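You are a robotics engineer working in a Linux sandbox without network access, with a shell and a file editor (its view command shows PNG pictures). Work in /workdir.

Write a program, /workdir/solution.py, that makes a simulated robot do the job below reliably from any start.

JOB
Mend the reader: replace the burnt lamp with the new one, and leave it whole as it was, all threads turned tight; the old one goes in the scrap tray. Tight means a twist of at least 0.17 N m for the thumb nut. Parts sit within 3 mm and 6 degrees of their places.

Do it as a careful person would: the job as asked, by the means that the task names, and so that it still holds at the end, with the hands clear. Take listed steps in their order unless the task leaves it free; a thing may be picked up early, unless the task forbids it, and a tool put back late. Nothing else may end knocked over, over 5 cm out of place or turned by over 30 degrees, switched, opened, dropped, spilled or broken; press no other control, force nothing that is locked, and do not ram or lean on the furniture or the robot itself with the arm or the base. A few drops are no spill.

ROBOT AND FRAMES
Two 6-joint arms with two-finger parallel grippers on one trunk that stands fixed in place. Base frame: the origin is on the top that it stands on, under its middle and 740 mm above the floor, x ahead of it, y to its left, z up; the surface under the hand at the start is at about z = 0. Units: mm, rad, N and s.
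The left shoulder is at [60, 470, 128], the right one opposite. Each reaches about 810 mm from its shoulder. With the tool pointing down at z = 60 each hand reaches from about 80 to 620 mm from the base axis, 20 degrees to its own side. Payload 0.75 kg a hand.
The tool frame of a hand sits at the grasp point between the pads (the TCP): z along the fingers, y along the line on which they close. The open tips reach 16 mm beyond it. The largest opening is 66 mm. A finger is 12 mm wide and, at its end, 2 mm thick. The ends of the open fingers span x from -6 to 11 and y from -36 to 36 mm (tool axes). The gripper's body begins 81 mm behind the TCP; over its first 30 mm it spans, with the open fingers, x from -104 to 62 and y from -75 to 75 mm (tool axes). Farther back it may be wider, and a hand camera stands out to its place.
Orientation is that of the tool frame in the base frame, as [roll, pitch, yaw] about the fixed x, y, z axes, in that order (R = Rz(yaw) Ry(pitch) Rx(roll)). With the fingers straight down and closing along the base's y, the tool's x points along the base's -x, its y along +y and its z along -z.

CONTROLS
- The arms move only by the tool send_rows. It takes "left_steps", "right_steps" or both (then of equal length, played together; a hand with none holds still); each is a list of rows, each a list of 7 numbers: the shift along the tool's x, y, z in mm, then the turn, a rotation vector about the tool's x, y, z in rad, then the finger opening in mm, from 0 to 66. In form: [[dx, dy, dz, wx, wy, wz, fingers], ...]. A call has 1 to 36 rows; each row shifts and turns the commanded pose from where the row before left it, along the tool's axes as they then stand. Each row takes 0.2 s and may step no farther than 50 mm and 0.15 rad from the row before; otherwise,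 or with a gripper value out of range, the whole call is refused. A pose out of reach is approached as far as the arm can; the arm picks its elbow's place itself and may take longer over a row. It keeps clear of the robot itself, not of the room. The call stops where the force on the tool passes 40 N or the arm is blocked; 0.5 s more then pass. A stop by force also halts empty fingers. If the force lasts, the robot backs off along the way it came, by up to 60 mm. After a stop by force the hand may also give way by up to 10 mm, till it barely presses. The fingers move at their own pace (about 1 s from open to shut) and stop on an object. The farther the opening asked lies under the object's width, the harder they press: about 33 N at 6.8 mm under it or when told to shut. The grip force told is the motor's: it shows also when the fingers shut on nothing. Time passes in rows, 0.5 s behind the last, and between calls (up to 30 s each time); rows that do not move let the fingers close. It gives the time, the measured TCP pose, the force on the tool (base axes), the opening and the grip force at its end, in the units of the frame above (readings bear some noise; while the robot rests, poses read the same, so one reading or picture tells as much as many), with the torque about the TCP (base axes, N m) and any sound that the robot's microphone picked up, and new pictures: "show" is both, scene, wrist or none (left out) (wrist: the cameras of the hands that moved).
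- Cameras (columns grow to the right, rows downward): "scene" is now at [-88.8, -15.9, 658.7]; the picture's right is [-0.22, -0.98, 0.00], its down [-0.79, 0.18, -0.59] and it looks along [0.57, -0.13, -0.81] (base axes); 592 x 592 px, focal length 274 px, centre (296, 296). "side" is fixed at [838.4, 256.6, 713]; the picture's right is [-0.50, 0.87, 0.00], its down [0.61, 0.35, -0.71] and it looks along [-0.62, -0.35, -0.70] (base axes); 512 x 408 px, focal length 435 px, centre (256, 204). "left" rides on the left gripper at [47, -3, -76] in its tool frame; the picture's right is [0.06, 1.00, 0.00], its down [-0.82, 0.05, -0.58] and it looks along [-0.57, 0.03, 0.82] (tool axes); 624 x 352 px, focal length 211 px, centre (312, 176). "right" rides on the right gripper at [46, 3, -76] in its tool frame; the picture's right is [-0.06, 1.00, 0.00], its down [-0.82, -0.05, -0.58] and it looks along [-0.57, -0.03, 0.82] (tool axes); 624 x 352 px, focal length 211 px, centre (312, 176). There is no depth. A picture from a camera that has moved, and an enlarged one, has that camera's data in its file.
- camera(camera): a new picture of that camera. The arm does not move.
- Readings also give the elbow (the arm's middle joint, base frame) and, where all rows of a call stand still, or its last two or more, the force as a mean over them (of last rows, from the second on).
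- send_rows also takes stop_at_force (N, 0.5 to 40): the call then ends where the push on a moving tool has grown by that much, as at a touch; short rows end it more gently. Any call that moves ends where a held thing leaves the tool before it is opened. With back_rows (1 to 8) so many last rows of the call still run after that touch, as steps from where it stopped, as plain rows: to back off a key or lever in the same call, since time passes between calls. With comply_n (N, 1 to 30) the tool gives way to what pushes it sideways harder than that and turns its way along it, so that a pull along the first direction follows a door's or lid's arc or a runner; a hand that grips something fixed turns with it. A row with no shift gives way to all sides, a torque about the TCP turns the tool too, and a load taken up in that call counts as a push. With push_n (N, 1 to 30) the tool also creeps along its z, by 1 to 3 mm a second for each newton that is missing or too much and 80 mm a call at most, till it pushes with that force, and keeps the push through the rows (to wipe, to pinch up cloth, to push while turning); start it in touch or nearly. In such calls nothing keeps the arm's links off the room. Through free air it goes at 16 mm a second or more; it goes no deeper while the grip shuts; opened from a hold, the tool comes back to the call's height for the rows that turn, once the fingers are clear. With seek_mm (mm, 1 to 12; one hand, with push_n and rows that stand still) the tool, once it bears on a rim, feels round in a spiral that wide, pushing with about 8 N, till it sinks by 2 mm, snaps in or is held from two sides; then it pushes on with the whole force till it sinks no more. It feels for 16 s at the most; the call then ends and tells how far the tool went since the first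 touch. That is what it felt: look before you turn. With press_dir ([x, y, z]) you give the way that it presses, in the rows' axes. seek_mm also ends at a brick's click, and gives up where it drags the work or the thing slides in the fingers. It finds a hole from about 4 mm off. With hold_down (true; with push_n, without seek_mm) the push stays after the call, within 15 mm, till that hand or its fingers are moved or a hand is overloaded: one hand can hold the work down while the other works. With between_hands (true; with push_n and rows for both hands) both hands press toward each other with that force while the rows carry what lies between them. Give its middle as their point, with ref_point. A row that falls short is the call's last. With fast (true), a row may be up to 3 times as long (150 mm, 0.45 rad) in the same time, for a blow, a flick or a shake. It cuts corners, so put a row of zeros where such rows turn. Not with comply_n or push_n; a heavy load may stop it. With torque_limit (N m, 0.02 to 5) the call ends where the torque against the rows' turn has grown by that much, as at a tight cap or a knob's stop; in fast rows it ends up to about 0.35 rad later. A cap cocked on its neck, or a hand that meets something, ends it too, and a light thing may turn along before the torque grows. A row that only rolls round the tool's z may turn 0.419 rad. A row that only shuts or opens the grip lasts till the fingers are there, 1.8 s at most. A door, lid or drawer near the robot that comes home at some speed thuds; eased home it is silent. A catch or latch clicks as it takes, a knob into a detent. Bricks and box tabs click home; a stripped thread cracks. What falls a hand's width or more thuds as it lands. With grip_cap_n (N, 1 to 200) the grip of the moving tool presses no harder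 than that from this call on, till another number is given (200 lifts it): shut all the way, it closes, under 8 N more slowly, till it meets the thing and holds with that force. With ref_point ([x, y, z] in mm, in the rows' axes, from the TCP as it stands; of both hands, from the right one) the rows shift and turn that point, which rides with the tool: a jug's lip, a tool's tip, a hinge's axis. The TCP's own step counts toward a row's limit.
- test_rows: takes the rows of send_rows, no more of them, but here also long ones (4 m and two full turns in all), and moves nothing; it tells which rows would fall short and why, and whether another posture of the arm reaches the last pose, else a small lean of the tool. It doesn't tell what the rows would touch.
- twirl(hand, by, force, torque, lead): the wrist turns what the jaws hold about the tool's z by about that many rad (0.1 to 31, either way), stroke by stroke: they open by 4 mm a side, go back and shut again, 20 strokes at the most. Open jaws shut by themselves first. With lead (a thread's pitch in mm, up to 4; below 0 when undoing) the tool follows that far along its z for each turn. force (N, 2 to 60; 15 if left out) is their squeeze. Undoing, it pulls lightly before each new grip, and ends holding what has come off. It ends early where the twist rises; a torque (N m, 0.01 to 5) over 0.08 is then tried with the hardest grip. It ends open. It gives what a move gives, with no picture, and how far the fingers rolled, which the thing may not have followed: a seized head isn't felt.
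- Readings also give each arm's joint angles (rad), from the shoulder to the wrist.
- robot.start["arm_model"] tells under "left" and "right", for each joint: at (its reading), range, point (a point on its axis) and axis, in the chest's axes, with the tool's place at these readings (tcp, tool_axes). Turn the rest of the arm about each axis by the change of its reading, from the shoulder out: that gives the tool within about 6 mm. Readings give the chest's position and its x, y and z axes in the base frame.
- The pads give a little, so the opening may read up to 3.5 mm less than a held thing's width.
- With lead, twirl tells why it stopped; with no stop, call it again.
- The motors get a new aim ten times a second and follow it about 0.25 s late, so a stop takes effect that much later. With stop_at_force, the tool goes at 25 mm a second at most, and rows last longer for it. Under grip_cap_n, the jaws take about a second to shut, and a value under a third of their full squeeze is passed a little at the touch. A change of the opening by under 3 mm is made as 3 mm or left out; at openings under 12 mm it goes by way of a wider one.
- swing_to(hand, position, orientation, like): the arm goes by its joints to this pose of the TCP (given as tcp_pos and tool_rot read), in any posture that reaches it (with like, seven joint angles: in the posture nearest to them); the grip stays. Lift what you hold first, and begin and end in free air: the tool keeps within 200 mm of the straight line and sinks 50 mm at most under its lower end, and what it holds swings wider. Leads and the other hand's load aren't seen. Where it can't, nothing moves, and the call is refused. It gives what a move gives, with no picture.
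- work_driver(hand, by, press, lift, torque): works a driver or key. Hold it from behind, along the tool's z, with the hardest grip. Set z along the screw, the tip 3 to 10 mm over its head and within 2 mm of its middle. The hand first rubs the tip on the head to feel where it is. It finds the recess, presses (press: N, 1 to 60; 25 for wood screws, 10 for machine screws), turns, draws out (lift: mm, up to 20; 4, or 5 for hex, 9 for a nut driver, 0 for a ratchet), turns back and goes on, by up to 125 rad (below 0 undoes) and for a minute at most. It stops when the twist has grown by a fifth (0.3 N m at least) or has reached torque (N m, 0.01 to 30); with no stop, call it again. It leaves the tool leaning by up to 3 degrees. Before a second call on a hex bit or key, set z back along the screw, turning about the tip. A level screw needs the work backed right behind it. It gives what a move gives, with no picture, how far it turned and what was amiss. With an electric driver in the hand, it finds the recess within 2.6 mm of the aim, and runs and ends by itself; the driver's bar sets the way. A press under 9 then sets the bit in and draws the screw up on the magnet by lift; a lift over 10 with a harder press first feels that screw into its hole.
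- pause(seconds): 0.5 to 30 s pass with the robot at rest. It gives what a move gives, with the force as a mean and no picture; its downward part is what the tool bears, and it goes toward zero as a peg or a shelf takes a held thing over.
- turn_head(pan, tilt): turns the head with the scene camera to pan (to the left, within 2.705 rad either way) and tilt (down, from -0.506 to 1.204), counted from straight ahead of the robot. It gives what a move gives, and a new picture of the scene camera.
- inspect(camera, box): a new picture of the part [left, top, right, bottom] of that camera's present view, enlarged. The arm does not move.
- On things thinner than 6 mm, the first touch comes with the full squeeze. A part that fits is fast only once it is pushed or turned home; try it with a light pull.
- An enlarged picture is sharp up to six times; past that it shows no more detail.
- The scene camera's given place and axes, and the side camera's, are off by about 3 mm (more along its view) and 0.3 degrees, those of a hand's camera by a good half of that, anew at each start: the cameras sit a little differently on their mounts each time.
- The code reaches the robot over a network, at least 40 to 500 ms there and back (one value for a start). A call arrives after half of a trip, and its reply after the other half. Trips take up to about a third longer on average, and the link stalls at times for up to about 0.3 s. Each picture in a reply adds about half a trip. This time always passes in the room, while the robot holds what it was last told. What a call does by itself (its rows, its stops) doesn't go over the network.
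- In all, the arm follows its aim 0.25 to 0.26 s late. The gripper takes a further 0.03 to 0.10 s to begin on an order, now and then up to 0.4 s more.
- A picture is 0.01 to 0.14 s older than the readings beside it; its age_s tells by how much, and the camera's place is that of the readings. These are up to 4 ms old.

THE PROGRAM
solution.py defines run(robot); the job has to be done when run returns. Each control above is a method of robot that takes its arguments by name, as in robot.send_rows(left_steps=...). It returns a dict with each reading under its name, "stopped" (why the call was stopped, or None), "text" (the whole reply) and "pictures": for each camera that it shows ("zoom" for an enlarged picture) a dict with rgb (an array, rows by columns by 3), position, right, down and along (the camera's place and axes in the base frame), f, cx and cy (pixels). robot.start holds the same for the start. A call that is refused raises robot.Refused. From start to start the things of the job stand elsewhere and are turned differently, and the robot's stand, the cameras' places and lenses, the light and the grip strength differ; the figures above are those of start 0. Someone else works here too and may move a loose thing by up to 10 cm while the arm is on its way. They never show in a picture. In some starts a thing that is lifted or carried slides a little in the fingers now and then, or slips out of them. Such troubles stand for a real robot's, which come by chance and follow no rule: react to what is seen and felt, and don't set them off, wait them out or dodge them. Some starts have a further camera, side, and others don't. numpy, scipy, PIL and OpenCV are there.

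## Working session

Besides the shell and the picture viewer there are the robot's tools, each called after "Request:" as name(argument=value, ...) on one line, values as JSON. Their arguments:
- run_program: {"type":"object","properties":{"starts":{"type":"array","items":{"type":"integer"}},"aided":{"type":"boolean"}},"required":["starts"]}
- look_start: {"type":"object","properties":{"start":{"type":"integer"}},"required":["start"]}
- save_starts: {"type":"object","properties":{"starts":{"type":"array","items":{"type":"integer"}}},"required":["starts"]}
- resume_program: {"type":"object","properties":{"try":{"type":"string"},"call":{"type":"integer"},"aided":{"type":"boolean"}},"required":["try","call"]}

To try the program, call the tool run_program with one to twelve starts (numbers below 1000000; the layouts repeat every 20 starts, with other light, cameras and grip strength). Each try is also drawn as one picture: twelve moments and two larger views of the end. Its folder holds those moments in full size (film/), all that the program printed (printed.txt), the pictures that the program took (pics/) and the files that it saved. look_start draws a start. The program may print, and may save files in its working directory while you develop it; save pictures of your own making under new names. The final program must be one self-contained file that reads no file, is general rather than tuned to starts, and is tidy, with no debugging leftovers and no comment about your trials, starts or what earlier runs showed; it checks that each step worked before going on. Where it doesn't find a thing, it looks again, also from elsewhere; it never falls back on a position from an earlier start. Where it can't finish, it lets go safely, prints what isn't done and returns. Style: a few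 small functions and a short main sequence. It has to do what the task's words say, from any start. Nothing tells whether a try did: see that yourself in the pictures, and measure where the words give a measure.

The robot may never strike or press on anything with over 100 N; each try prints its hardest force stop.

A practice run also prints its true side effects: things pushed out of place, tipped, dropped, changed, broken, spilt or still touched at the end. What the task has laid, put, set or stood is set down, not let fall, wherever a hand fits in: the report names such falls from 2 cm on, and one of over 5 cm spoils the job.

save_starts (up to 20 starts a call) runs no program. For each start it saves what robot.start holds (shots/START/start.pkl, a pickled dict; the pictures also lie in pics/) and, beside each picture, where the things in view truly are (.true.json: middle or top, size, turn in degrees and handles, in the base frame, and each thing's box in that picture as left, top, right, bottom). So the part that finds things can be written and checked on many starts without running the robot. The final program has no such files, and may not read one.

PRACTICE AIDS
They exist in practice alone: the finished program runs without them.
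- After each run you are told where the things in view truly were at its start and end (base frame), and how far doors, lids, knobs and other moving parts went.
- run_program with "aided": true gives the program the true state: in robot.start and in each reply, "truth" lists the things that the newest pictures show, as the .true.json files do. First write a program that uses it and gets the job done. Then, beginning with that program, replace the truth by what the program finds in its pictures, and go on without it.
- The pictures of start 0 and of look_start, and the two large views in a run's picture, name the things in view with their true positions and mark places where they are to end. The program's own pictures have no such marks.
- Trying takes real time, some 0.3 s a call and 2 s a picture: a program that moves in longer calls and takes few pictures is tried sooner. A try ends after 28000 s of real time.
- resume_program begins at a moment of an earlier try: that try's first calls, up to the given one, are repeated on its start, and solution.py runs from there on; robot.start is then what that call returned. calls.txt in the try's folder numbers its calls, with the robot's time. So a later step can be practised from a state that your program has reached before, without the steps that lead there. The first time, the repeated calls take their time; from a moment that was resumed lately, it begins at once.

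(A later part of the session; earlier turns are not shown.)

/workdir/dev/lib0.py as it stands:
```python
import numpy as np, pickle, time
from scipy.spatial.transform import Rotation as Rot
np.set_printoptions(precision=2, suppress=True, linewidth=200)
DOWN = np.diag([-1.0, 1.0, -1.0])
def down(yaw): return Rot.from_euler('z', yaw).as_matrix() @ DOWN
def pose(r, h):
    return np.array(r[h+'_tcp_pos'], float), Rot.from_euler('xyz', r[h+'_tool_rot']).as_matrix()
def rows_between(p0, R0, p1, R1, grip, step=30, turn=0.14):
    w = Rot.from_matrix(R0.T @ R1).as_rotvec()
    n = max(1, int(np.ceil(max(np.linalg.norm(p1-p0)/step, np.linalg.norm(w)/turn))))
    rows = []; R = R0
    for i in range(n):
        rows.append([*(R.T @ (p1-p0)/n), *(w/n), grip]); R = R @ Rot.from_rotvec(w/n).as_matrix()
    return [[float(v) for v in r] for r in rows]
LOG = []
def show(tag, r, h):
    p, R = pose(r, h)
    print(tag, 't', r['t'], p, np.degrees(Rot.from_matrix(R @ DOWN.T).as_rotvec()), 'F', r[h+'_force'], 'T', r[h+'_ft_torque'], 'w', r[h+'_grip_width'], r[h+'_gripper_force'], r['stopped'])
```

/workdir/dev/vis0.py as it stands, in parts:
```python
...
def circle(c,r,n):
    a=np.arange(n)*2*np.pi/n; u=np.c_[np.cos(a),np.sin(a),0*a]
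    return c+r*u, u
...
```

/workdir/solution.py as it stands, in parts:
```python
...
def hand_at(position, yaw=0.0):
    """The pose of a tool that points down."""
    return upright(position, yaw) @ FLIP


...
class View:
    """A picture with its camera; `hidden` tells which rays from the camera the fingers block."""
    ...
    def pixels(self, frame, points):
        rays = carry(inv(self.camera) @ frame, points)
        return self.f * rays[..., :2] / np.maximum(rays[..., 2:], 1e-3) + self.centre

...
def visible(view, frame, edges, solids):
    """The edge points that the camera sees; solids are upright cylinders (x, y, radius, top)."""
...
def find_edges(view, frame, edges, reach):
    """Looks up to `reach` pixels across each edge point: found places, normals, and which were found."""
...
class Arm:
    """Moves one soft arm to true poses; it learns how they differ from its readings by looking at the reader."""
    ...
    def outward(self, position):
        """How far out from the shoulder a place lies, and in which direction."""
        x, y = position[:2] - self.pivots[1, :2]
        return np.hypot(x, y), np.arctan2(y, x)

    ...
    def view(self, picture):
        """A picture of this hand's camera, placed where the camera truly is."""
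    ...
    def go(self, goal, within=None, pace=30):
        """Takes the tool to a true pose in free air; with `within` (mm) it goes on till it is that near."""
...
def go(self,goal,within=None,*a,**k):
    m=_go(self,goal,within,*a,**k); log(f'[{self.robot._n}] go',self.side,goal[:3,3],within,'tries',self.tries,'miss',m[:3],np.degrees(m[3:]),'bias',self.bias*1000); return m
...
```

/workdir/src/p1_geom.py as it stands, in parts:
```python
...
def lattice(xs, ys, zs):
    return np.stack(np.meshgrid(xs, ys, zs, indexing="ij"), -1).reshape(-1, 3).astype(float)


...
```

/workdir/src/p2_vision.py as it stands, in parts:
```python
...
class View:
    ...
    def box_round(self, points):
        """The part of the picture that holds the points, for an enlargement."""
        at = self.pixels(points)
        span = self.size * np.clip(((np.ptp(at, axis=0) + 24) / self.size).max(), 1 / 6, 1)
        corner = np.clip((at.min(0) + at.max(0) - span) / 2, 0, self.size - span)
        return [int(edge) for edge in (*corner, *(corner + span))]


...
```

View /workdir/start0/pics/000_scene.png

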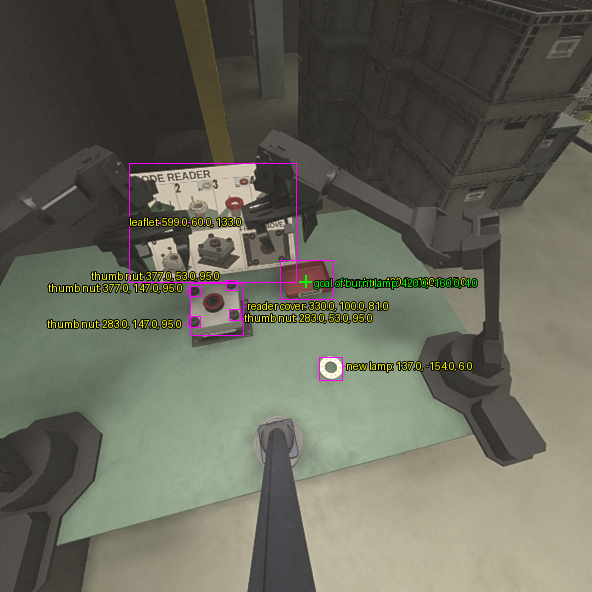

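View /workdir/start0/pics/000_left.png

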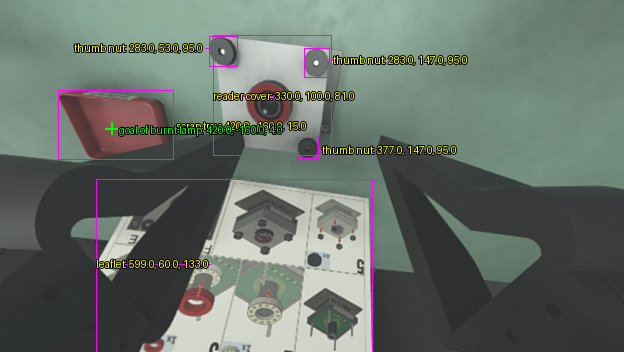

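```bash
cd /workdir && ls pics; cat dev/e10.py dev/e9.py; cat mont.py; ls runs/014_start0 runs/014_start0/pics | head -50
```

```text
m.png
hand=hand_at
def nut(robot):
    r=robot.inspect(camera='side',box=[300,190,380,260]); log([ (t['centre'],t['yaw'],t['tilt'],t['foot_top_z']) for t in r['truth'] if t['name']=='thumb nut'][0])
def roll(A,to,step=0.41,**k):
    d=to-A.aim[5]; n=int(np.ceil(abs(d)/step))
    A.aim=A.aim.copy(); A.aim[5]=to
    s=A.send([[0,0,0,0,0,-d/n]]*n+[np.zeros(6)]*0,**k)
    if s: A.aim=A.q+A.sag(A.q)
    return s
def run(robot):
    A,kw=load_state('/workdir/runs/011_start0/s2.pkl',robot); L=A['left']; c=kw['c']
    L.fingers(40,grip_cap_n=200); L.go(raised(L.tool,20)); L.go(hand(c+[-47,47,130],1)); L.go(hand(c+[-47,47,110],1),0.8); L.fingers(0); st(L,'shut'); nut(robot)
    for i in range(10):
        roll(L,L.aim[5]-0.06,0.02); st(L,'turn'); log('lag',(L.q-L.aim)[5]*1000,L.q[5]*1000,extra(L.reply))
        if i%3==2: nut(robot)
    for i in range(4):
        roll(L,L.aim[5]+0.04,0.02); st(L,'unturn'); log('lag',(L.q-L.aim)[5]*1000,L.q[5]*1000,extra(L.reply))
    nut(robot)
    for i in range(14):
        roll(L,L.aim[5]-0.12,0.03); st(L,'turn'); log('lag',(L.q-L.aim)[5]*1000,L.q[5]*1000,extra(L.reply))
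        if i%3==2: nut(robot)
    L.fingers(36); L.go(hand(c+[-47,47,110],yaw_of(L.tool)),0.8); L.fingers(0); st(L,'shut'); nut(robot)
    for i in range(6):
        roll(L,L.aim[5]+0.04,0.02); st(L,'unturn'); log('lag',(L.q-L.aim)[5]*1000,L.q[5]*1000,extra(L.reply))
        if i%3==2: nut(robot)
    L.fingers(36); L.go(raised(L.tool,30)); L.go(hand(c+[47,47,135],-0.3)); L.go(hand(c+[47,47,110],-0.3),0.8); L.fingers(0); st(L,'shut')
    for i in range(8):
        roll(L,L.aim[5]-0.04,0.02); st(L,'turn original'); log('lag',(L.q-L.aim)[5]*1000,L.q[5]*1000,extra(L.reply))
    for i in range(8):
        roll(L,L.aim[5]+0.08,0.02); st(L,'unturn original'); log('lag',(L.q-L.aim)[5]*1000,L.q[5]*1000,extra(L.reply))
ZOOM=(208,110,416,227)
def hand(p,yaw=0): return upright(p,yaw)@FLIP
def nut(robot):
    r=robot.inspect(camera='side',box=[300,190,380,260]); log([ (t['centre'],t['yaw'],t['tilt'],t['foot_top_z']) for t in r['truth'] if t['name']=='thumb nut'][0])
def roll(A,to,step=0.41,**k):
    d=to-A.aim[5]; n=int(np.ceil(abs(d)/step))
    A.aim=A.aim.copy(); A.aim[5]=to
    s=A.send([[0,0,0,0,0,-d/n]]*n+[np.zeros(6)],**k)
    if s: A.aim=A.q+A.sag(A.q)
    return s
def run(robot):
    A,kw=load_state('/workdir/runs/009_start0/s1.pkl',robot); L=A['left']; c=kw['c']
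    for off in ([0,0],[1,0],[0,-1],[-1,1],[1.5,1],[-2,0],[0,2],[0,0],[0,0]):
        L.go(hand(c+[-47+off[0],47+off[1],122.5]),0.8); st(L,'over')
        L.drive(L.solve(hand(c+[-47+off[0],47+off[1],113.5])),pace=2,push=4); st(L,'pressed'); nut(robot)
        if off!=[0,0] or L.tool[2,3]>116: L.go(raised(L.tool,8))
        elif robot._n>30: break
    roll(L,-2.9); st(L,'turned'); nut(robot)
    robot.send_rows(left_steps=[[0,0,0,0,0,0,0]],grip_cap_n=12)
    save_state('s1',[L],c=c)
    for i in range(9):
        L.fingers(33); roll(L,2.9); L.go(hand(c+[-47,47,113-0.9*i],yaw_of(L.tool)),1.5); L.fingers(0); st(L,'shut')
        s=roll(L,-2.9,torque_limit=0.1); st(L,'turned'); log(extra(L.reply)); nut(robot)
        if s: break
    save_state('s2',[L],c=c)
import sys
from PIL import Image, ImageDraw
def mont(files,out,cols=3,scale=1.0):
    ims=[Image.open(f).convert('RGB') for f in files]
    ims=[i.resize((int(i.width*scale),int(i.height*scale)),Image.LANCZOS) for i in ims]
    w=max(i.width for i in ims);h=max(i.height for i in ims)
    rows=(len(ims)+cols-1)//cols
    W=Image.new('RGB',(cols*w,rows*h))
    for k,i in enumerate(ims):
        ImageDraw.Draw(i).text((2,2),'/'.join(files[k].split('/')[-3:]).replace('pics/',''),fill=(255,255,0))
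        W.paste(i,((k%cols)*w,(k//cols)*h))
    W.save(out)
if __name__=='__main__':
    mont(sys.argv[4:],sys.argv[1],int(sys.argv[2]),float(sys.argv[3]))
runs/014_start0:
cal.png
calls.txt
film
film.png
log.txt
pics
printed.txt
s1.pkl
solution.py
tips.pkl

runs/014_start0/pics:
000_left.json
000_left.png
000_right.json
000_right.png
000_scene.json
000_scene.png
000_side.json
000_side.png
004_left.json
004_left.png
005_zoom.json
005_zoom.png
008_left.json
008_left.png
009_zoom.json
009_zoom.png
012_left.json
012_left.png
013_zoom.json
013_zoom.png
016_left.json
016_left.png
017_zoom.json
017_zoom.png
020_left.json
020_left.png
021_zoom.json
021_zoom.png
023_left.json
023_left.png
024_zoom.json
024_zoom.png
028_zoom.json
028_zoom.png
029_zoom.json
029_zoom.png
032_zoom.json
```

```bash
cd /workdir && mkdir -p dev/old && mv dev/a*.py dev/e*.py dev/kin0.py dev/lib0.py dev/vis0.py dev/old/ 
cat > dev/dbg.py <<'EOF'
np.set_printoptions(precision=2, suppress=True, linewidth=200)
def overlay(view, frame, edges, solids=(), k=1):
    im = cv2.resize(view.rgb, None, fx=k, fy=k, interpolation=cv2.INTER_CUBIC).clip(0,255).astype(np.uint8)
    seen = visible(view, frame, edges, solids)
    if len(seen):
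        at, normal, found = find_edges(view, frame, seen, 2)
        uv = view.pixels(seen[:, :3], frame)
        good = found & (abs(((uv-at)*normal).sum(1)) < 1)
        for p, g in zip(uv, good):
            cv2.circle(im, tuple(int(v) for v in np.round(((p+.5)*k-.5)*16)), 14, (0,255,0) if g else (255,0,255), -1, cv2.LINE_AA, 4)
    return im
def grid(ims, cols, out):
    h=max(i.shape[0] for i in ims); w=max(i.shape[1] for i in ims)
    W=np.zeros((h*((len(ims)+cols-1)//cols),w*cols,3),np.uint8)
    for k,i in enumerate(ims): W[k//cols*h:k//cols*h+i.shape[0],k%cols*w:k%cols*w+i.shape[1]]=i
    cv2.imwrite(out,W[...,::-1])
EOF
cat > dev/s1.py <<'EOF'
import pickle
def run(robot):
    arms=[Arm(robot,s) for s in ('left','right')]
    for arm in arms:
        p=np.array([300,390*np.sign(arm.shoulder[1]),240]); arm.go(hand_at(p,arm.outward(p)[1]))
    r=robot.turn_head(pan=0,tilt=1.05); whole=View(r['pictures']['scene'])
    out={'whole':r['pictures']['scene'],'truth':r['truth']}
    out['mid']=robot.inspect(camera='scene',box=whole.box_round(lattice((60,480),(-330,330),(0,))))['pictures']['zoom']
    for t in r['truth']:
        if t['name'] in ('reader cover','new lamp','scrap tray'):
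            out[t['name']]=robot.inspect(camera='scene',box=whole.box_round(t['centre']+lattice((-80,80),(-80,80),(0,))))['pictures']['zoom']
    pickle.dump(out,open('survey.pkl','wb'))
EOF
cat src/p*.py dev/s1.py > solution.py; python3 -m py_compile solution.py
```

```text
(no output)
```

Request:
run_program(starts=[0,1,2,3,4,5,6,7,8,9], aided=true)

```text
start 0: the program ran to its end; ended at 9 s after 7 calls; force stops 0; side effects: none; picture: runs/016_start0/film.png
truly, at the start (base frame, mm): new lamp middle [137.0, -154.0, 6.0], turned 14.0 degrees; reader cover middle [330.0, 100.0, 81.0], turned -90.0 degrees; thumb nut middle [283.0, 147.0, 95.0], turned -90.0 degrees; thumb nut middle [377.0, 147.0, 95.0], turned -90.0 degrees; thumb nut middle [283.0, 53.0, 95.0], turned -90.0 degrees; thumb nut middle [377.0, 53.0, 95.0], turned -90.0 degrees; scrap top [420.0, -160.0, 4.0], turned -90.0 degrees; scrap tray middle [420.0, -160.0, 15.0], turned -90.0 degrees; leaflet middle [599.0, 60.0, 133.0], turned -92.0 degrees
truly, at the end (base frame, mm): new lamp middle [137.0, -154.0, 6.0], turned 14.0 degrees; reader cover middle [330.0, 100.0, 81.0], turned -90.0 degrees; thumb nut middle [283.0, 147.0, 95.0], turned -90.0 degrees; thumb nut middle [377.0, 147.0, 95.0], turned -90.0 degrees; thumb nut middle [283.0, 53.0, 95.0], turned -90.0 degrees; thumb nut middle [377.0, 53.0, 95.0], turned -90.0 degrees; scrap top [420.0, -160.0, 4.0], turned -90.0 degrees; scrap tray middle [420.0, -160.0, 15.0], turned -90.0 degrees

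start 1: the program ran to its end; ended at 9 s after 7 calls; force stops 0; side effects: none; picture: runs/016_start1/film.png
truly, at the start (base frame, mm): new lamp middle [115.0, -112.0, 6.0], turned -85.0 degrees; reader cover middle [280.0, 100.0, 81.0], turned -90.0 degrees; thumb nut middle [233.0, 147.0, 95.0], turned -90.0 degrees; thumb nut middle [327.0, 147.0, 95.0], turned -90.0 degrees; thumb nut middle [233.0, 53.0, 95.0], turned -90.0 degrees; thumb nut middle [327.0, 53.0, 95.0], turned -90.0 degrees; scrap top [370.0, -160.0, 4.0], turned -90.0 degrees; scrap tray middle [370.0, -160.0, 15.0], turned -90.0 degrees; leaflet middle [532.0, 145.0, 133.0], turned -92.0 degrees
truly, at the end (base frame, mm): new lamp middle [115.0, -112.0, 6.0], turned -85.0 degrees; reader cover middle [280.0, 100.0, 81.0], turned -90.0 degrees; thumb nut middle [233.0, 147.0, 95.0], turned -90.0 degrees; thumb nut middle [327.0, 147.0, 95.0], turned -90.0 degrees; thumb nut middle [233.0, 53.0, 95.0], turned -90.0 degrees; thumb nut middle [327.0, 53.0, 95.0], turned -90.0 degrees; scrap top [370.0, -160.0, 4.0], turned -90.0 degrees; scrap tray middle [370.0, -160.0, 15.0], turned -90.0 degrees; leaflet middle [532.0, 145.0, 133.0], turned -92.0 degrees

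start 2: the program ran to its end; ended at 11 s after 7 calls; force stops 0; side effects: none; picture: runs/016_start2/film.png
truly, at the start (base frame, mm): new lamp middle [373.0, 7.0, 6.0], turned 53.0 degrees; reader cover middle [280.0, 0.0, 81.0], turned -90.0 degrees; thumb nut middle [233.0, 47.0, 95.0], turned -90.0 degrees; thumb nut middle [327.0, 47.0, 95.0], turned -90.0 degrees; thumb nut middle [233.0, -47.0, 95.0], turned -90.0 degrees; thumb nut middle [327.0, -47.0, 95.0], turned -90.0 degrees; scrap top [378.0, -149.0, 4.0], turned 98.0 degrees; scrap tray middle [378.0, -149.0, 15.0], turned 98.0 degrees; leaflet middle [559.0, 0.0, 133.0], turned -90.0 degrees
truly, at the end (base frame, mm): new lamp middle [373.0, 7.0, 6.0], turned 53.0 degrees; reader cover middle [280.0, 0.0, 81.0], turned -90.0 degrees; thumb nut middle [233.0, 47.0, 95.0], turned -90.0 degrees; thumb nut middle [327.0, 47.0, 95.0], turned -90.0 degrees; thumb nut middle [233.0, -47.0, 95.0], turned -90.0 degrees; thumb nut middle [327.0, -47.0, 95.0], turned -90.0 degrees; scrap top [378.0, -149.0, 4.0], turned 98.0 degrees; scrap tray middle [378.0, -149.0, 15.0], turned 98.0 degrees

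start 3: the program ran to its end; ended at 9 s after 7 calls; force stops 0; side effects: none; picture: runs/016_start3/film.png
truly, at the start (base frame, mm): new lamp middle [130.0, 16.0, 6.0], turned -138.0 degrees; reader cover middle [280.0, 100.0, 81.0], turned -90.0 degrees; thumb nut middle [233.0, 147.0, 95.0], turned -90.0 degrees; thumb nut middle [327.0, 147.0, 95.0], turned -90.0 degrees; thumb nut middle [233.0, 53.0, 95.0], turned -90.0 degrees; thumb nut middle [327.0, 53.0, 95.0], turned -90.0 degrees; scrap top [280.0, -198.0, 4.0], turned 157.0 degrees; leaflet middle [483.0, 101.0, 133.0], turned -89.0 degrees; scrap tray middle [280.0, -198.0, 15.0], turned 157.0 degrees
truly, at the end (base frame, mm): new lamp middle [130.0, 16.0, 6.0], turned -138.0 degrees; reader cover middle [280.0, 100.0, 81.0], turned -90.0 degrees; thumb nut middle [233.0, 147.0, 95.0], turned -90.0 degrees; thumb nut middle [327.0, 147.0, 95.0], turned -90.0 degrees; thumb nut middle [233.0, 53.0, 95.0], turned -90.0 degrees; thumb nut middle [327.0, 53.0, 95.0], turned -90.0 degrees; scrap top [280.0, -198.0, 4.0], turned 157.0 degrees; scrap tray middle [280.0, -198.0, 15.0], turned 157.0 degrees; leaflet middle [483.0, 101.0, 133.0], turned -89.0 degrees

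start 4: the program ran to its end; ended at 10 s after 7 calls; force stops 0; side effects: none; picture: runs/016_start4/film.png
truly, at the start (base frame, mm): new lamp middle [231.0, -73.0, 6.0], turned 88.0 degrees; reader cover middle [330.0, 50.0, 81.0], turned -90.0 degrees; thumb nut middle [283.0, 97.0, 95.0], turned -90.0 degrees; thumb nut middle [377.0, 97.0, 95.0], turned -90.0 degrees; thumb nut middle [283.0, 3.0, 95.0], turned -90.0 degrees; thumb nut middle [377.0, 3.0, 95.0], turned -90.0 degrees; scrap top [413.0, -128.0, 4.0], turned 172.0 degrees; scrap tray middle [413.0, -128.0, 15.0], turned 172.0 degrees; leaflet middle [608.0, 32.0, 133.0], turned -88.0 degrees
truly, at the end (base frame, mm): new lamp middle [231.0, -73.0, 6.0], turned 88.0 degrees; reader cover middle [330.0, 50.0, 81.0], turned -90.0 degrees; thumb nut middle [283.0, 97.0, 95.0], turned -90.0 degrees; thumb nut middle [377.0, 97.0, 95.0], turned -90.0 degrees; thumb nut middle [283.0, 3.0, 95.0], turned -90.0 degrees; thumb nut middle [377.0, 3.0, 95.0], turned -90.0 degrees; scrap top [413.0, -128.0, 4.0], turned 172.0 degrees; scrap tray middle [413.0, -128.0, 15.0], turned 172.0 degrees

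start 5: the program ran to its end; ended at 11 s after 7 calls; force stops 0; side effects: none; picture: runs/016_start5/film.png
truly, at the start (base frame, mm): new lamp middle [152.0, -84.0, 6.0], turned 115.0 degrees; reader cover middle [280.0, 50.0, 81.0], turned -90.0 degrees; thumb nut middle [233.0, 97.0, 95.0], turned -90.0 degrees; thumb nut middle [327.0, 97.0, 95.0], turned -90.0 degrees; thumb nut middle [233.0, 3.0, 95.0], turned -90.0 degrees; thumb nut middle [327.0, 3.0, 95.0], turned -90.0 degrees; scrap top [352.0, -135.0, 4.0], turned 33.0 degrees; scrap tray middle [352.0, -135.0, 15.0], turned 33.0 degrees; leaflet middle [559.0, 50.0, 133.0], turned -90.0 degrees
truly, at the end (base frame, mm): new lamp middle [152.0, -84.0, 6.0], turned 115.0 degrees; reader cover middle [280.0, 50.0, 81.0], turned -90.0 degrees; thumb nut middle [233.0, 97.0, 95.0], turned -90.0 degrees; thumb nut middle [327.0, 97.0, 95.0], turned -90.0 degrees; thumb nut middle [233.0, 3.0, 95.0], turned -90.0 degrees; thumb nut middle [327.0, 3.0, 95.0], turned -90.0 degrees; scrap top [352.0, -135.0, 4.0], turned 33.0 degrees; scrap tray middle [352.0, -135.0, 15.0], turned 33.0 degrees

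start 6: the program ran to its end; ended at 10 s after 7 calls; force stops 0; side effects: none; picture: runs/016_start6/film.png
truly, at the start (base frame, mm): new lamp middle [164.0, -62.0, 6.0], turned 50.0 degrees; reader cover middle [330.0, 50.0, 81.0], turned -90.0 degrees; thumb nut middle [283.0, 97.0, 95.0], turned -90.0 degrees; thumb nut middle [377.0, 97.0, 95.0], turned -90.0 degrees; thumb nut middle [283.0, 3.0, 95.0], turned -90.0 degrees; thumb nut middle [377.0, 3.0, 95.0], turned -90.0 degrees; scrap top [416.0, -154.0, 4.0], turned 124.0 degrees; scrap tray middle [416.0, -154.0, 15.0], turned 124.0 degrees; leaflet middle [609.0, 50.0, 133.0], turned -90.0 degrees
truly, at the end (base frame, mm): new lamp middle [164.0, -62.0, 6.0], turned 50.0 degrees; reader cover middle [330.0, 50.0, 81.0], turned -90.0 degrees; thumb nut middle [283.0, 97.0, 95.0], turned -90.0 degrees; thumb nut middle [377.0, 97.0, 95.0], turned -90.0 degrees; thumb nut middle [283.0, 3.0, 95.0], turned -90.0 degrees; thumb nut middle [377.0, 3.0, 95.0], turned -90.0 degrees; scrap top [416.0, -154.0, 4.0], turned 124.0 degrees; scrap tray middle [416.0, -154.0, 15.0], turned 124.0 degrees

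start 7: the program ran to its end; ended at 9 s after 7 calls; force stops 0; side effects: none; picture: runs/016_start7/film.png
truly, at the start (base frame, mm): new lamp middle [128.0, 37.0, 6.0], turned 54.0 degrees; reader cover middle [280.0, 50.0, 81.0], turned -90.0 degrees; thumb nut middle [233.0, 97.0, 95.0], turned -90.0 degrees; thumb nut middle [327.0, 97.0, 95.0], turned -90.0 degrees; thumb nut middle [233.0, 3.0, 95.0], turned -90.0 degrees; thumb nut middle [327.0, 3.0, 95.0], turned -90.0 degrees; scrap top [194.0, -151.0, 4.0], turned 71.0 degrees; leaflet middle [539.0, 2.0, 133.0], turned -88.0 degrees; scrap tray middle [194.0, -151.0, 15.0], turned 71.0 degrees
truly, at the end (base frame, mm): new lamp middle [128.0, 37.0, 6.0], turned 54.0 degrees; reader cover middle [280.0, 50.0, 81.0], turned -90.0 degrees; thumb nut middle [233.0, 97.0, 95.0], turned -90.0 degrees; thumb nut middle [327.0, 97.0, 95.0], turned -90.0 degrees; thumb nut middle [233.0, 3.0, 95.0], turned -90.0 degrees; thumb nut middle [327.0, 3.0, 95.0], turned -90.0 degrees; scrap top [194.0, -151.0, 4.0], turned 71.0 degrees; scrap tray middle [194.0, -151.0, 15.0], turned 71.0 degrees

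start 8: the program ran to its end; ended at 10 s after 7 calls; force stops 0; side effects: none; picture: runs/016_start8/film.png
truly, at the start (base frame, mm): new lamp middle [97.0, 23.0, 6.0], turned 145.0 degrees; reader cover middle [280.0, 100.0, 81.0], turned -90.0 degrees; thumb nut middle [233.0, 147.0, 95.0], turned -90.0 degrees; thumb nut middle [327.0, 147.0, 95.0], turned -90.0 degrees; thumb nut middle [233.0, 53.0, 95.0], turned -90.0 degrees; thumb nut middle [327.0, 53.0, 95.0], turned -90.0 degrees; scrap top [370.0, -160.0, 4.0], turned -90.0 degrees; leaflet middle [556.0, 167.0, 133.0], turned -88.0 degrees; scrap tray middle [370.0, -160.0, 15.0], turned -90.0 degrees
truly, at the end (base frame, mm): new lamp middle [97.0, 23.0, 6.0], turned 145.0 degrees; reader cover middle [280.0, 100.0, 81.0], turned -90.0 degrees; thumb nut middle [233.0, 147.0, 95.0], turned -90.0 degrees; thumb nut middle [327.0, 147.0, 95.0], turned -90.0 degrees; thumb nut middle [233.0, 53.0, 95.0], turned -90.0 degrees; thumb nut middle [327.0, 53.0, 95.0], turned -90.0 degrees; scrap top [370.0, -160.0, 4.0], turned -90.0 degrees; scrap tray middle [370.0, -160.0, 15.0], turned -90.0 degrees; leaflet middle [556.0, 167.0, 133.0], turned -88.0 degrees

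start 9: the program ran to its end; ended at 11 s after 7 calls; force stops 0; side effects: none; picture: runs/016_start9/film.png
truly, at the start (base frame, mm): new lamp middle [159.0, 74.0, 6.0], turned 49.0 degrees; reader cover middle [280.0, 100.0, 81.0], turned -90.0 degrees; thumb nut middle [233.0, 147.0, 95.0], turned -90.0 degrees; thumb nut middle [327.0, 147.0, 95.0], turned -90.0 degrees; thumb nut middle [233.0, 53.0, 95.0], turned -90.0 degrees; thumb nut middle [327.0, 53.0, 95.0], turned -90.0 degrees; scrap top [362.0, -115.0, 4.0], turned -27.0 degrees; scrap tray middle [362.0, -115.0, 15.0], turned -27.0 degrees; leaflet middle [565.0, 93.0, 133.0], turned -91.0 degrees
truly, at the end (base frame, mm): new lamp middle [159.0, 74.0, 6.0], turned 49.0 degrees; reader cover middle [280.0, 100.0, 81.0], turned -90.0 degrees; thumb nut middle [233.0, 147.0, 95.0], turned -90.0 degrees; thumb nut middle [327.0, 147.0, 95.0], turned -90.0 degrees; thumb nut middle [233.0, 53.0, 95.0], turned -90.0 degrees; thumb nut middle [327.0, 53.0, 95.0], turned -90.0 degrees; scrap top [362.0, -115.0, 4.0], turned -27.0 degrees; scrap tray middle [362.0, -115.0, 15.0], turned -27.0 degrees; leaflet middle [565.0, 93.0, 133.0], turned -91.0 degrees
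```

Request:
run_program(starts=[12,13,15,16,17,18,19], aided=true)

```text
start 12: the program ran to its end; ended at 11 s after 7 calls; force stops 0; side effects: none; picture: runs/017_start12/film.png
truly, at the start (base frame, mm): new lamp middle [324.0, 239.0, 6.0], turned 145.0 degrees; reader cover middle [330.0, 100.0, 81.0], turned -90.0 degrees; thumb nut middle [283.0, 147.0, 95.0], turned -90.0 degrees; thumb nut middle [377.0, 147.0, 95.0], turned -90.0 degrees; thumb nut middle [283.0, 53.0, 95.0], turned -90.0 degrees; thumb nut middle [377.0, 53.0, 95.0], turned -90.0 degrees; scrap top [420.0, -160.0, 4.0], turned -90.0 degrees; scrap tray middle [420.0, -160.0, 15.0], turned -90.0 degrees; leaflet middle [571.0, 137.0, 133.0], turned -91.0 degrees
truly, at the end (base frame, mm): new lamp middle [324.0, 239.0, 6.0], turned 145.0 degrees; reader cover middle [330.0, 100.0, 81.0], turned -90.0 degrees; thumb nut middle [283.0, 147.0, 95.0], turned -90.0 degrees; thumb nut middle [377.0, 147.0, 95.0], turned -90.0 degrees; thumb nut middle [283.0, 53.0, 95.0], turned -90.0 degrees; thumb nut middle [377.0, 53.0, 95.0], turned -90.0 degrees; scrap top [420.0, -160.0, 4.0], turned -90.0 degrees; scrap tray middle [420.0, -160.0, 15.0], turned -90.0 degrees; leaflet middle [571.0, 137.0, 133.0], turned -91.0 degrees

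start 13: the program ran to its end; ended at 9 s after 7 calls; force stops 0; side effects: none; picture: runs/017_start13/film.png
truly, at the start (base frame, mm): new lamp middle [183.0, -25.0, 6.0], turned 129.0 degrees; reader cover middle [280.0, 100.0, 81.0], turned -90.0 degrees; thumb nut middle [233.0, 147.0, 95.0], turned -90.0 degrees; thumb nut middle [327.0, 147.0, 95.0], turned -90.0 degrees; thumb nut middle [233.0, 53.0, 95.0], turned -90.0 degrees; thumb nut middle [327.0, 53.0, 95.0], turned -90.0 degrees; scrap top [370.0, -160.0, 4.0], turned -90.0 degrees; leaflet middle [457.0, 175.0, 133.0], turned -90.0 degrees; scrap tray middle [370.0, -160.0, 15.0], turned -90.0 degrees
truly, at the end (base frame, mm): new lamp middle [183.0, -25.0, 6.0], turned 129.0 degrees; reader cover middle [280.0, 100.0, 81.0], turned -90.0 degrees; thumb nut middle [233.0, 147.0, 95.0], turned -90.0 degrees; thumb nut middle [327.0, 147.0, 95.0], turned -90.0 degrees; thumb nut middle [233.0, 53.0, 95.0], turned -90.0 degrees; thumb nut middle [327.0, 53.0, 95.0], turned -90.0 degrees; scrap top [370.0, -160.0, 4.0], turned -90.0 degrees; leaflet middle [457.0, 175.0, 133.0], turned -90.0 degrees; scrap tray middle [370.0, -160.0, 15.0], turned -90.0 degrees

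start 15: the program ran to its end; ended at 10 s after 7 calls; force stops 0; side effects: none; picture: runs/017_start15/film.png
truly, at the start (base frame, mm): new lamp middle [177.0, 96.0, 6.0], turned -94.0 degrees; reader cover middle [280.0, 100.0, 81.0], turned -90.0 degrees; thumb nut middle [233.0, 147.0, 95.0], turned -90.0 degrees; thumb nut middle [327.0, 147.0, 95.0], turned -90.0 degrees; thumb nut middle [233.0, 53.0, 95.0], turned -90.0 degrees; thumb nut middle [327.0, 53.0, 95.0], turned -90.0 degrees; scrap top [233.0, -148.0, 4.0], turned -103.0 degrees; scrap tray middle [233.0, -148.0, 15.0], turned -103.0 degrees; leaflet middle [528.0, 60.0, 133.0], turned -84.0 degrees
truly, at the end (base frame, mm): new lamp middle [177.0, 96.0, 6.0], turned -94.0 degrees; reader cover middle [280.0, 100.0, 81.0], turned -90.0 degrees; thumb nut middle [233.0, 147.0, 95.0], turned -90.0 degrees; thumb nut middle [327.0, 147.0, 95.0], turned -90.0 degrees; thumb nut middle [233.0, 53.0, 95.0], turned -90.0 degrees; thumb nut middle [327.0, 53.0, 95.0], turned -90.0 degrees; scrap top [233.0, -148.0, 4.0], turned -103.0 degrees; scrap tray middle [233.0, -148.0, 15.0], turned -103.0 degrees; leaflet middle [528.0, 60.0, 133.0], turned -84.0 degrees

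start 16: the program ran to its end; ended at 7 s after 7 calls; force stops 0; side effects: none; picture: runs/017_start16/film.png
truly, at the start (base frame, mm): new lamp middle [112.0, 48.0, 6.0], turned 112.0 degrees; reader cover middle [280.0, 50.0, 81.0], turned -90.0 degrees; thumb nut middle [233.0, 97.0, 95.0], turned -90.0 degrees; thumb nut middle [327.0, 97.0, 95.0], turned -90.0 degrees; thumb nut middle [233.0, 3.0, 95.0], turned -90.0 degrees; thumb nut middle [327.0, 3.0, 95.0], turned -90.0 degrees; scrap top [370.0, -210.0, 4.0], turned -90.0 degrees; leaflet middle [490.0, 110.0, 133.0], turned -91.0 degrees; scrap tray middle [370.0, -210.0, 15.0], turned -90.0 degrees
truly, at the end (base frame, mm): new lamp middle [112.0, 48.0, 6.0], turned 112.0 degrees; reader cover middle [280.0, 50.0, 81.0], turned -90.0 degrees; thumb nut middle [233.0, 97.0, 95.0], turned -90.0 degrees; thumb nut middle [327.0, 97.0, 95.0], turned -90.0 degrees; thumb nut middle [233.0, 3.0, 95.0], turned -90.0 degrees; thumb nut middle [327.0, 3.0, 95.0], turned -90.0 degrees; scrap top [370.0, -210.0, 4.0], turned -90.0 degrees; scrap tray middle [370.0, -210.0, 15.0], turned -90.0 degrees; leaflet middle [490.0, 110.0, 133.0], turned -91.0 degrees

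start 17: the program ran to its end; ended at 8 s after 7 calls; force stops 0; side effects: none; picture: runs/017_start17/film.png
truly, at the start (base frame, mm): new lamp middle [280.0, 246.0, 6.0], turned -154.0 degrees; reader cover middle [330.0, 100.0, 81.0], turned -90.0 degrees; thumb nut middle [283.0, 147.0, 95.0], turned -90.0 degrees; thumb nut middle [377.0, 147.0, 95.0], turned -90.0 degrees; thumb nut middle [283.0, 53.0, 95.0], turned -90.0 degrees; thumb nut middle [377.0, 53.0, 95.0], turned -90.0 degrees; scrap top [360.0, -135.0, 4.0], turned -19.0 degrees; scrap tray middle [360.0, -135.0, 15.0], turned -19.0 degrees; leaflet middle [529.0, 199.0, 133.0], turned -87.0 degrees
truly, at the end (base frame, mm): new lamp middle [280.0, 246.0, 6.0], turned -154.0 degrees; reader cover middle [330.0, 100.0, 81.0], turned -90.0 degrees; thumb nut middle [283.0, 147.0, 95.0], turned -90.0 degrees; thumb nut middle [377.0, 147.0, 95.0], turned -90.0 degrees; thumb nut middle [283.0, 53.0, 95.0], turned -90.0 degrees; thumb nut middle [377.0, 53.0, 95.0], turned -90.0 degrees; scrap top [360.0, -135.0, 4.0], turned -19.0 degrees; leaflet middle [529.0, 199.0, 133.0], turned -87.0 degrees; scrap tray middle [360.0, -135.0, 15.0], turned -19.0 degrees

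start 18: the program ran to its end; ended at 8 s after 7 calls; force stops 0; side effects: none; picture: runs/017_start18/film.png
truly, at the start (base frame, mm): new lamp middle [65.0, -222.0, 6.0], turned -19.0 degrees; reader cover middle [230.0, 50.0, 81.0], turned -90.0 degrees; thumb nut middle [183.0, 97.0, 95.0], turned -90.0 degrees; thumb nut middle [277.0, 97.0, 95.0], turned -90.0 degrees; thumb nut middle [183.0, 3.0, 95.0], turned -90.0 degrees; thumb nut middle [277.0, 3.0, 95.0], turned -90.0 degrees; scrap top [289.0, -100.0, 4.0], turned 90.0 degrees; leaflet middle [498.0, 64.0, 133.0], turned -93.0 degrees; scrap tray middle [289.0, -100.0, 15.0], turned 90.0 degrees
truly, at the end (base frame, mm): new lamp middle [65.0, -222.0, 6.0], turned -19.0 degrees; reader cover middle [230.0, 50.0, 81.0], turned -90.0 degrees; thumb nut middle [183.0, 97.0, 95.0], turned -90.0 degrees; thumb nut middle [277.0, 97.0, 95.0], turned -90.0 degrees; thumb nut middle [183.0, 3.0, 95.0], turned -90.0 degrees; thumb nut middle [277.0, 3.0, 95.0], turned -90.0 degrees; scrap top [289.0, -100.0, 4.0], turned 90.0 degrees; scrap tray middle [289.0, -100.0, 15.0], turned 90.0 degrees; leaflet middle [498.0, 64.0, 133.0], turned -93.0 degrees

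start 19: the program ran to its end; ended at 8 s after 7 calls; force stops 0; side effects: none; picture: runs/017_start19/film.png
truly, at the start (base frame, mm): new lamp middle [268.0, -10.0, 6.0], turned -78.0 degrees; reader cover middle [280.0, 100.0, 81.0], turned -90.0 degrees; thumb nut middle [233.0, 147.0, 95.0], turned -90.0 degrees; thumb nut middle [327.0, 147.0, 95.0], turned -90.0 degrees; thumb nut middle [233.0, 53.0, 95.0], turned -90.0 degrees; thumb nut middle [327.0, 53.0, 95.0], turned -90.0 degrees; scrap top [273.0, -162.0, 4.0], turned 123.0 degrees; scrap tray middle [273.0, -162.0, 15.0], turned 123.0 degrees; leaflet middle [533.0, 130.0, 133.0], turned -86.0 degrees
truly, at the end (base frame, mm): new lamp middle [268.0, -10.0, 6.0], turned -78.0 degrees; reader cover middle [280.0, 100.0, 81.0], turned -90.0 degrees; thumb nut middle [233.0, 147.0, 95.0], turned -90.0 degrees; thumb nut middle [327.0, 147.0, 95.0], turned -90.0 degrees; thumb nut middle [233.0, 53.0, 95.0], turned -90.0 degrees; thumb nut middle [327.0, 53.0, 95.0], turned -90.0 degrees; scrap top [273.0, -162.0, 4.0], turned 123.0 degrees; scrap tray middle [273.0, -162.0, 15.0], turned 123.0 degrees; leaflet middle [533.0, 130.0, 133.0], turned -86.0 degrees
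```

```bash
cd /workdir && python3 - <<'EOF'
import pickle,glob,numpy as np,cv2
exec(open('dev/dbg.py').read())
ims=[]
for s in (0,2,13,18):
    d=pickle.load(open(glob.glob(f'runs/01[67]_start{s}/survey.pkl')[0],'rb'))
    ims+= [d['whole']['rgb'],d['mid']['rgb']]
    print(d['mid']['f'],d['mid']['rgb'].shape)
grid([cv2.resize(i,None,fx=.7,fy=.7) for i in ims],4,'pics/m.png')
EOF
```

```text
529.7 (592, 592, 3)
527.6 (592, 592, 3)
526.6 (592, 592, 3)
529.8 (592, 592, 3)
```

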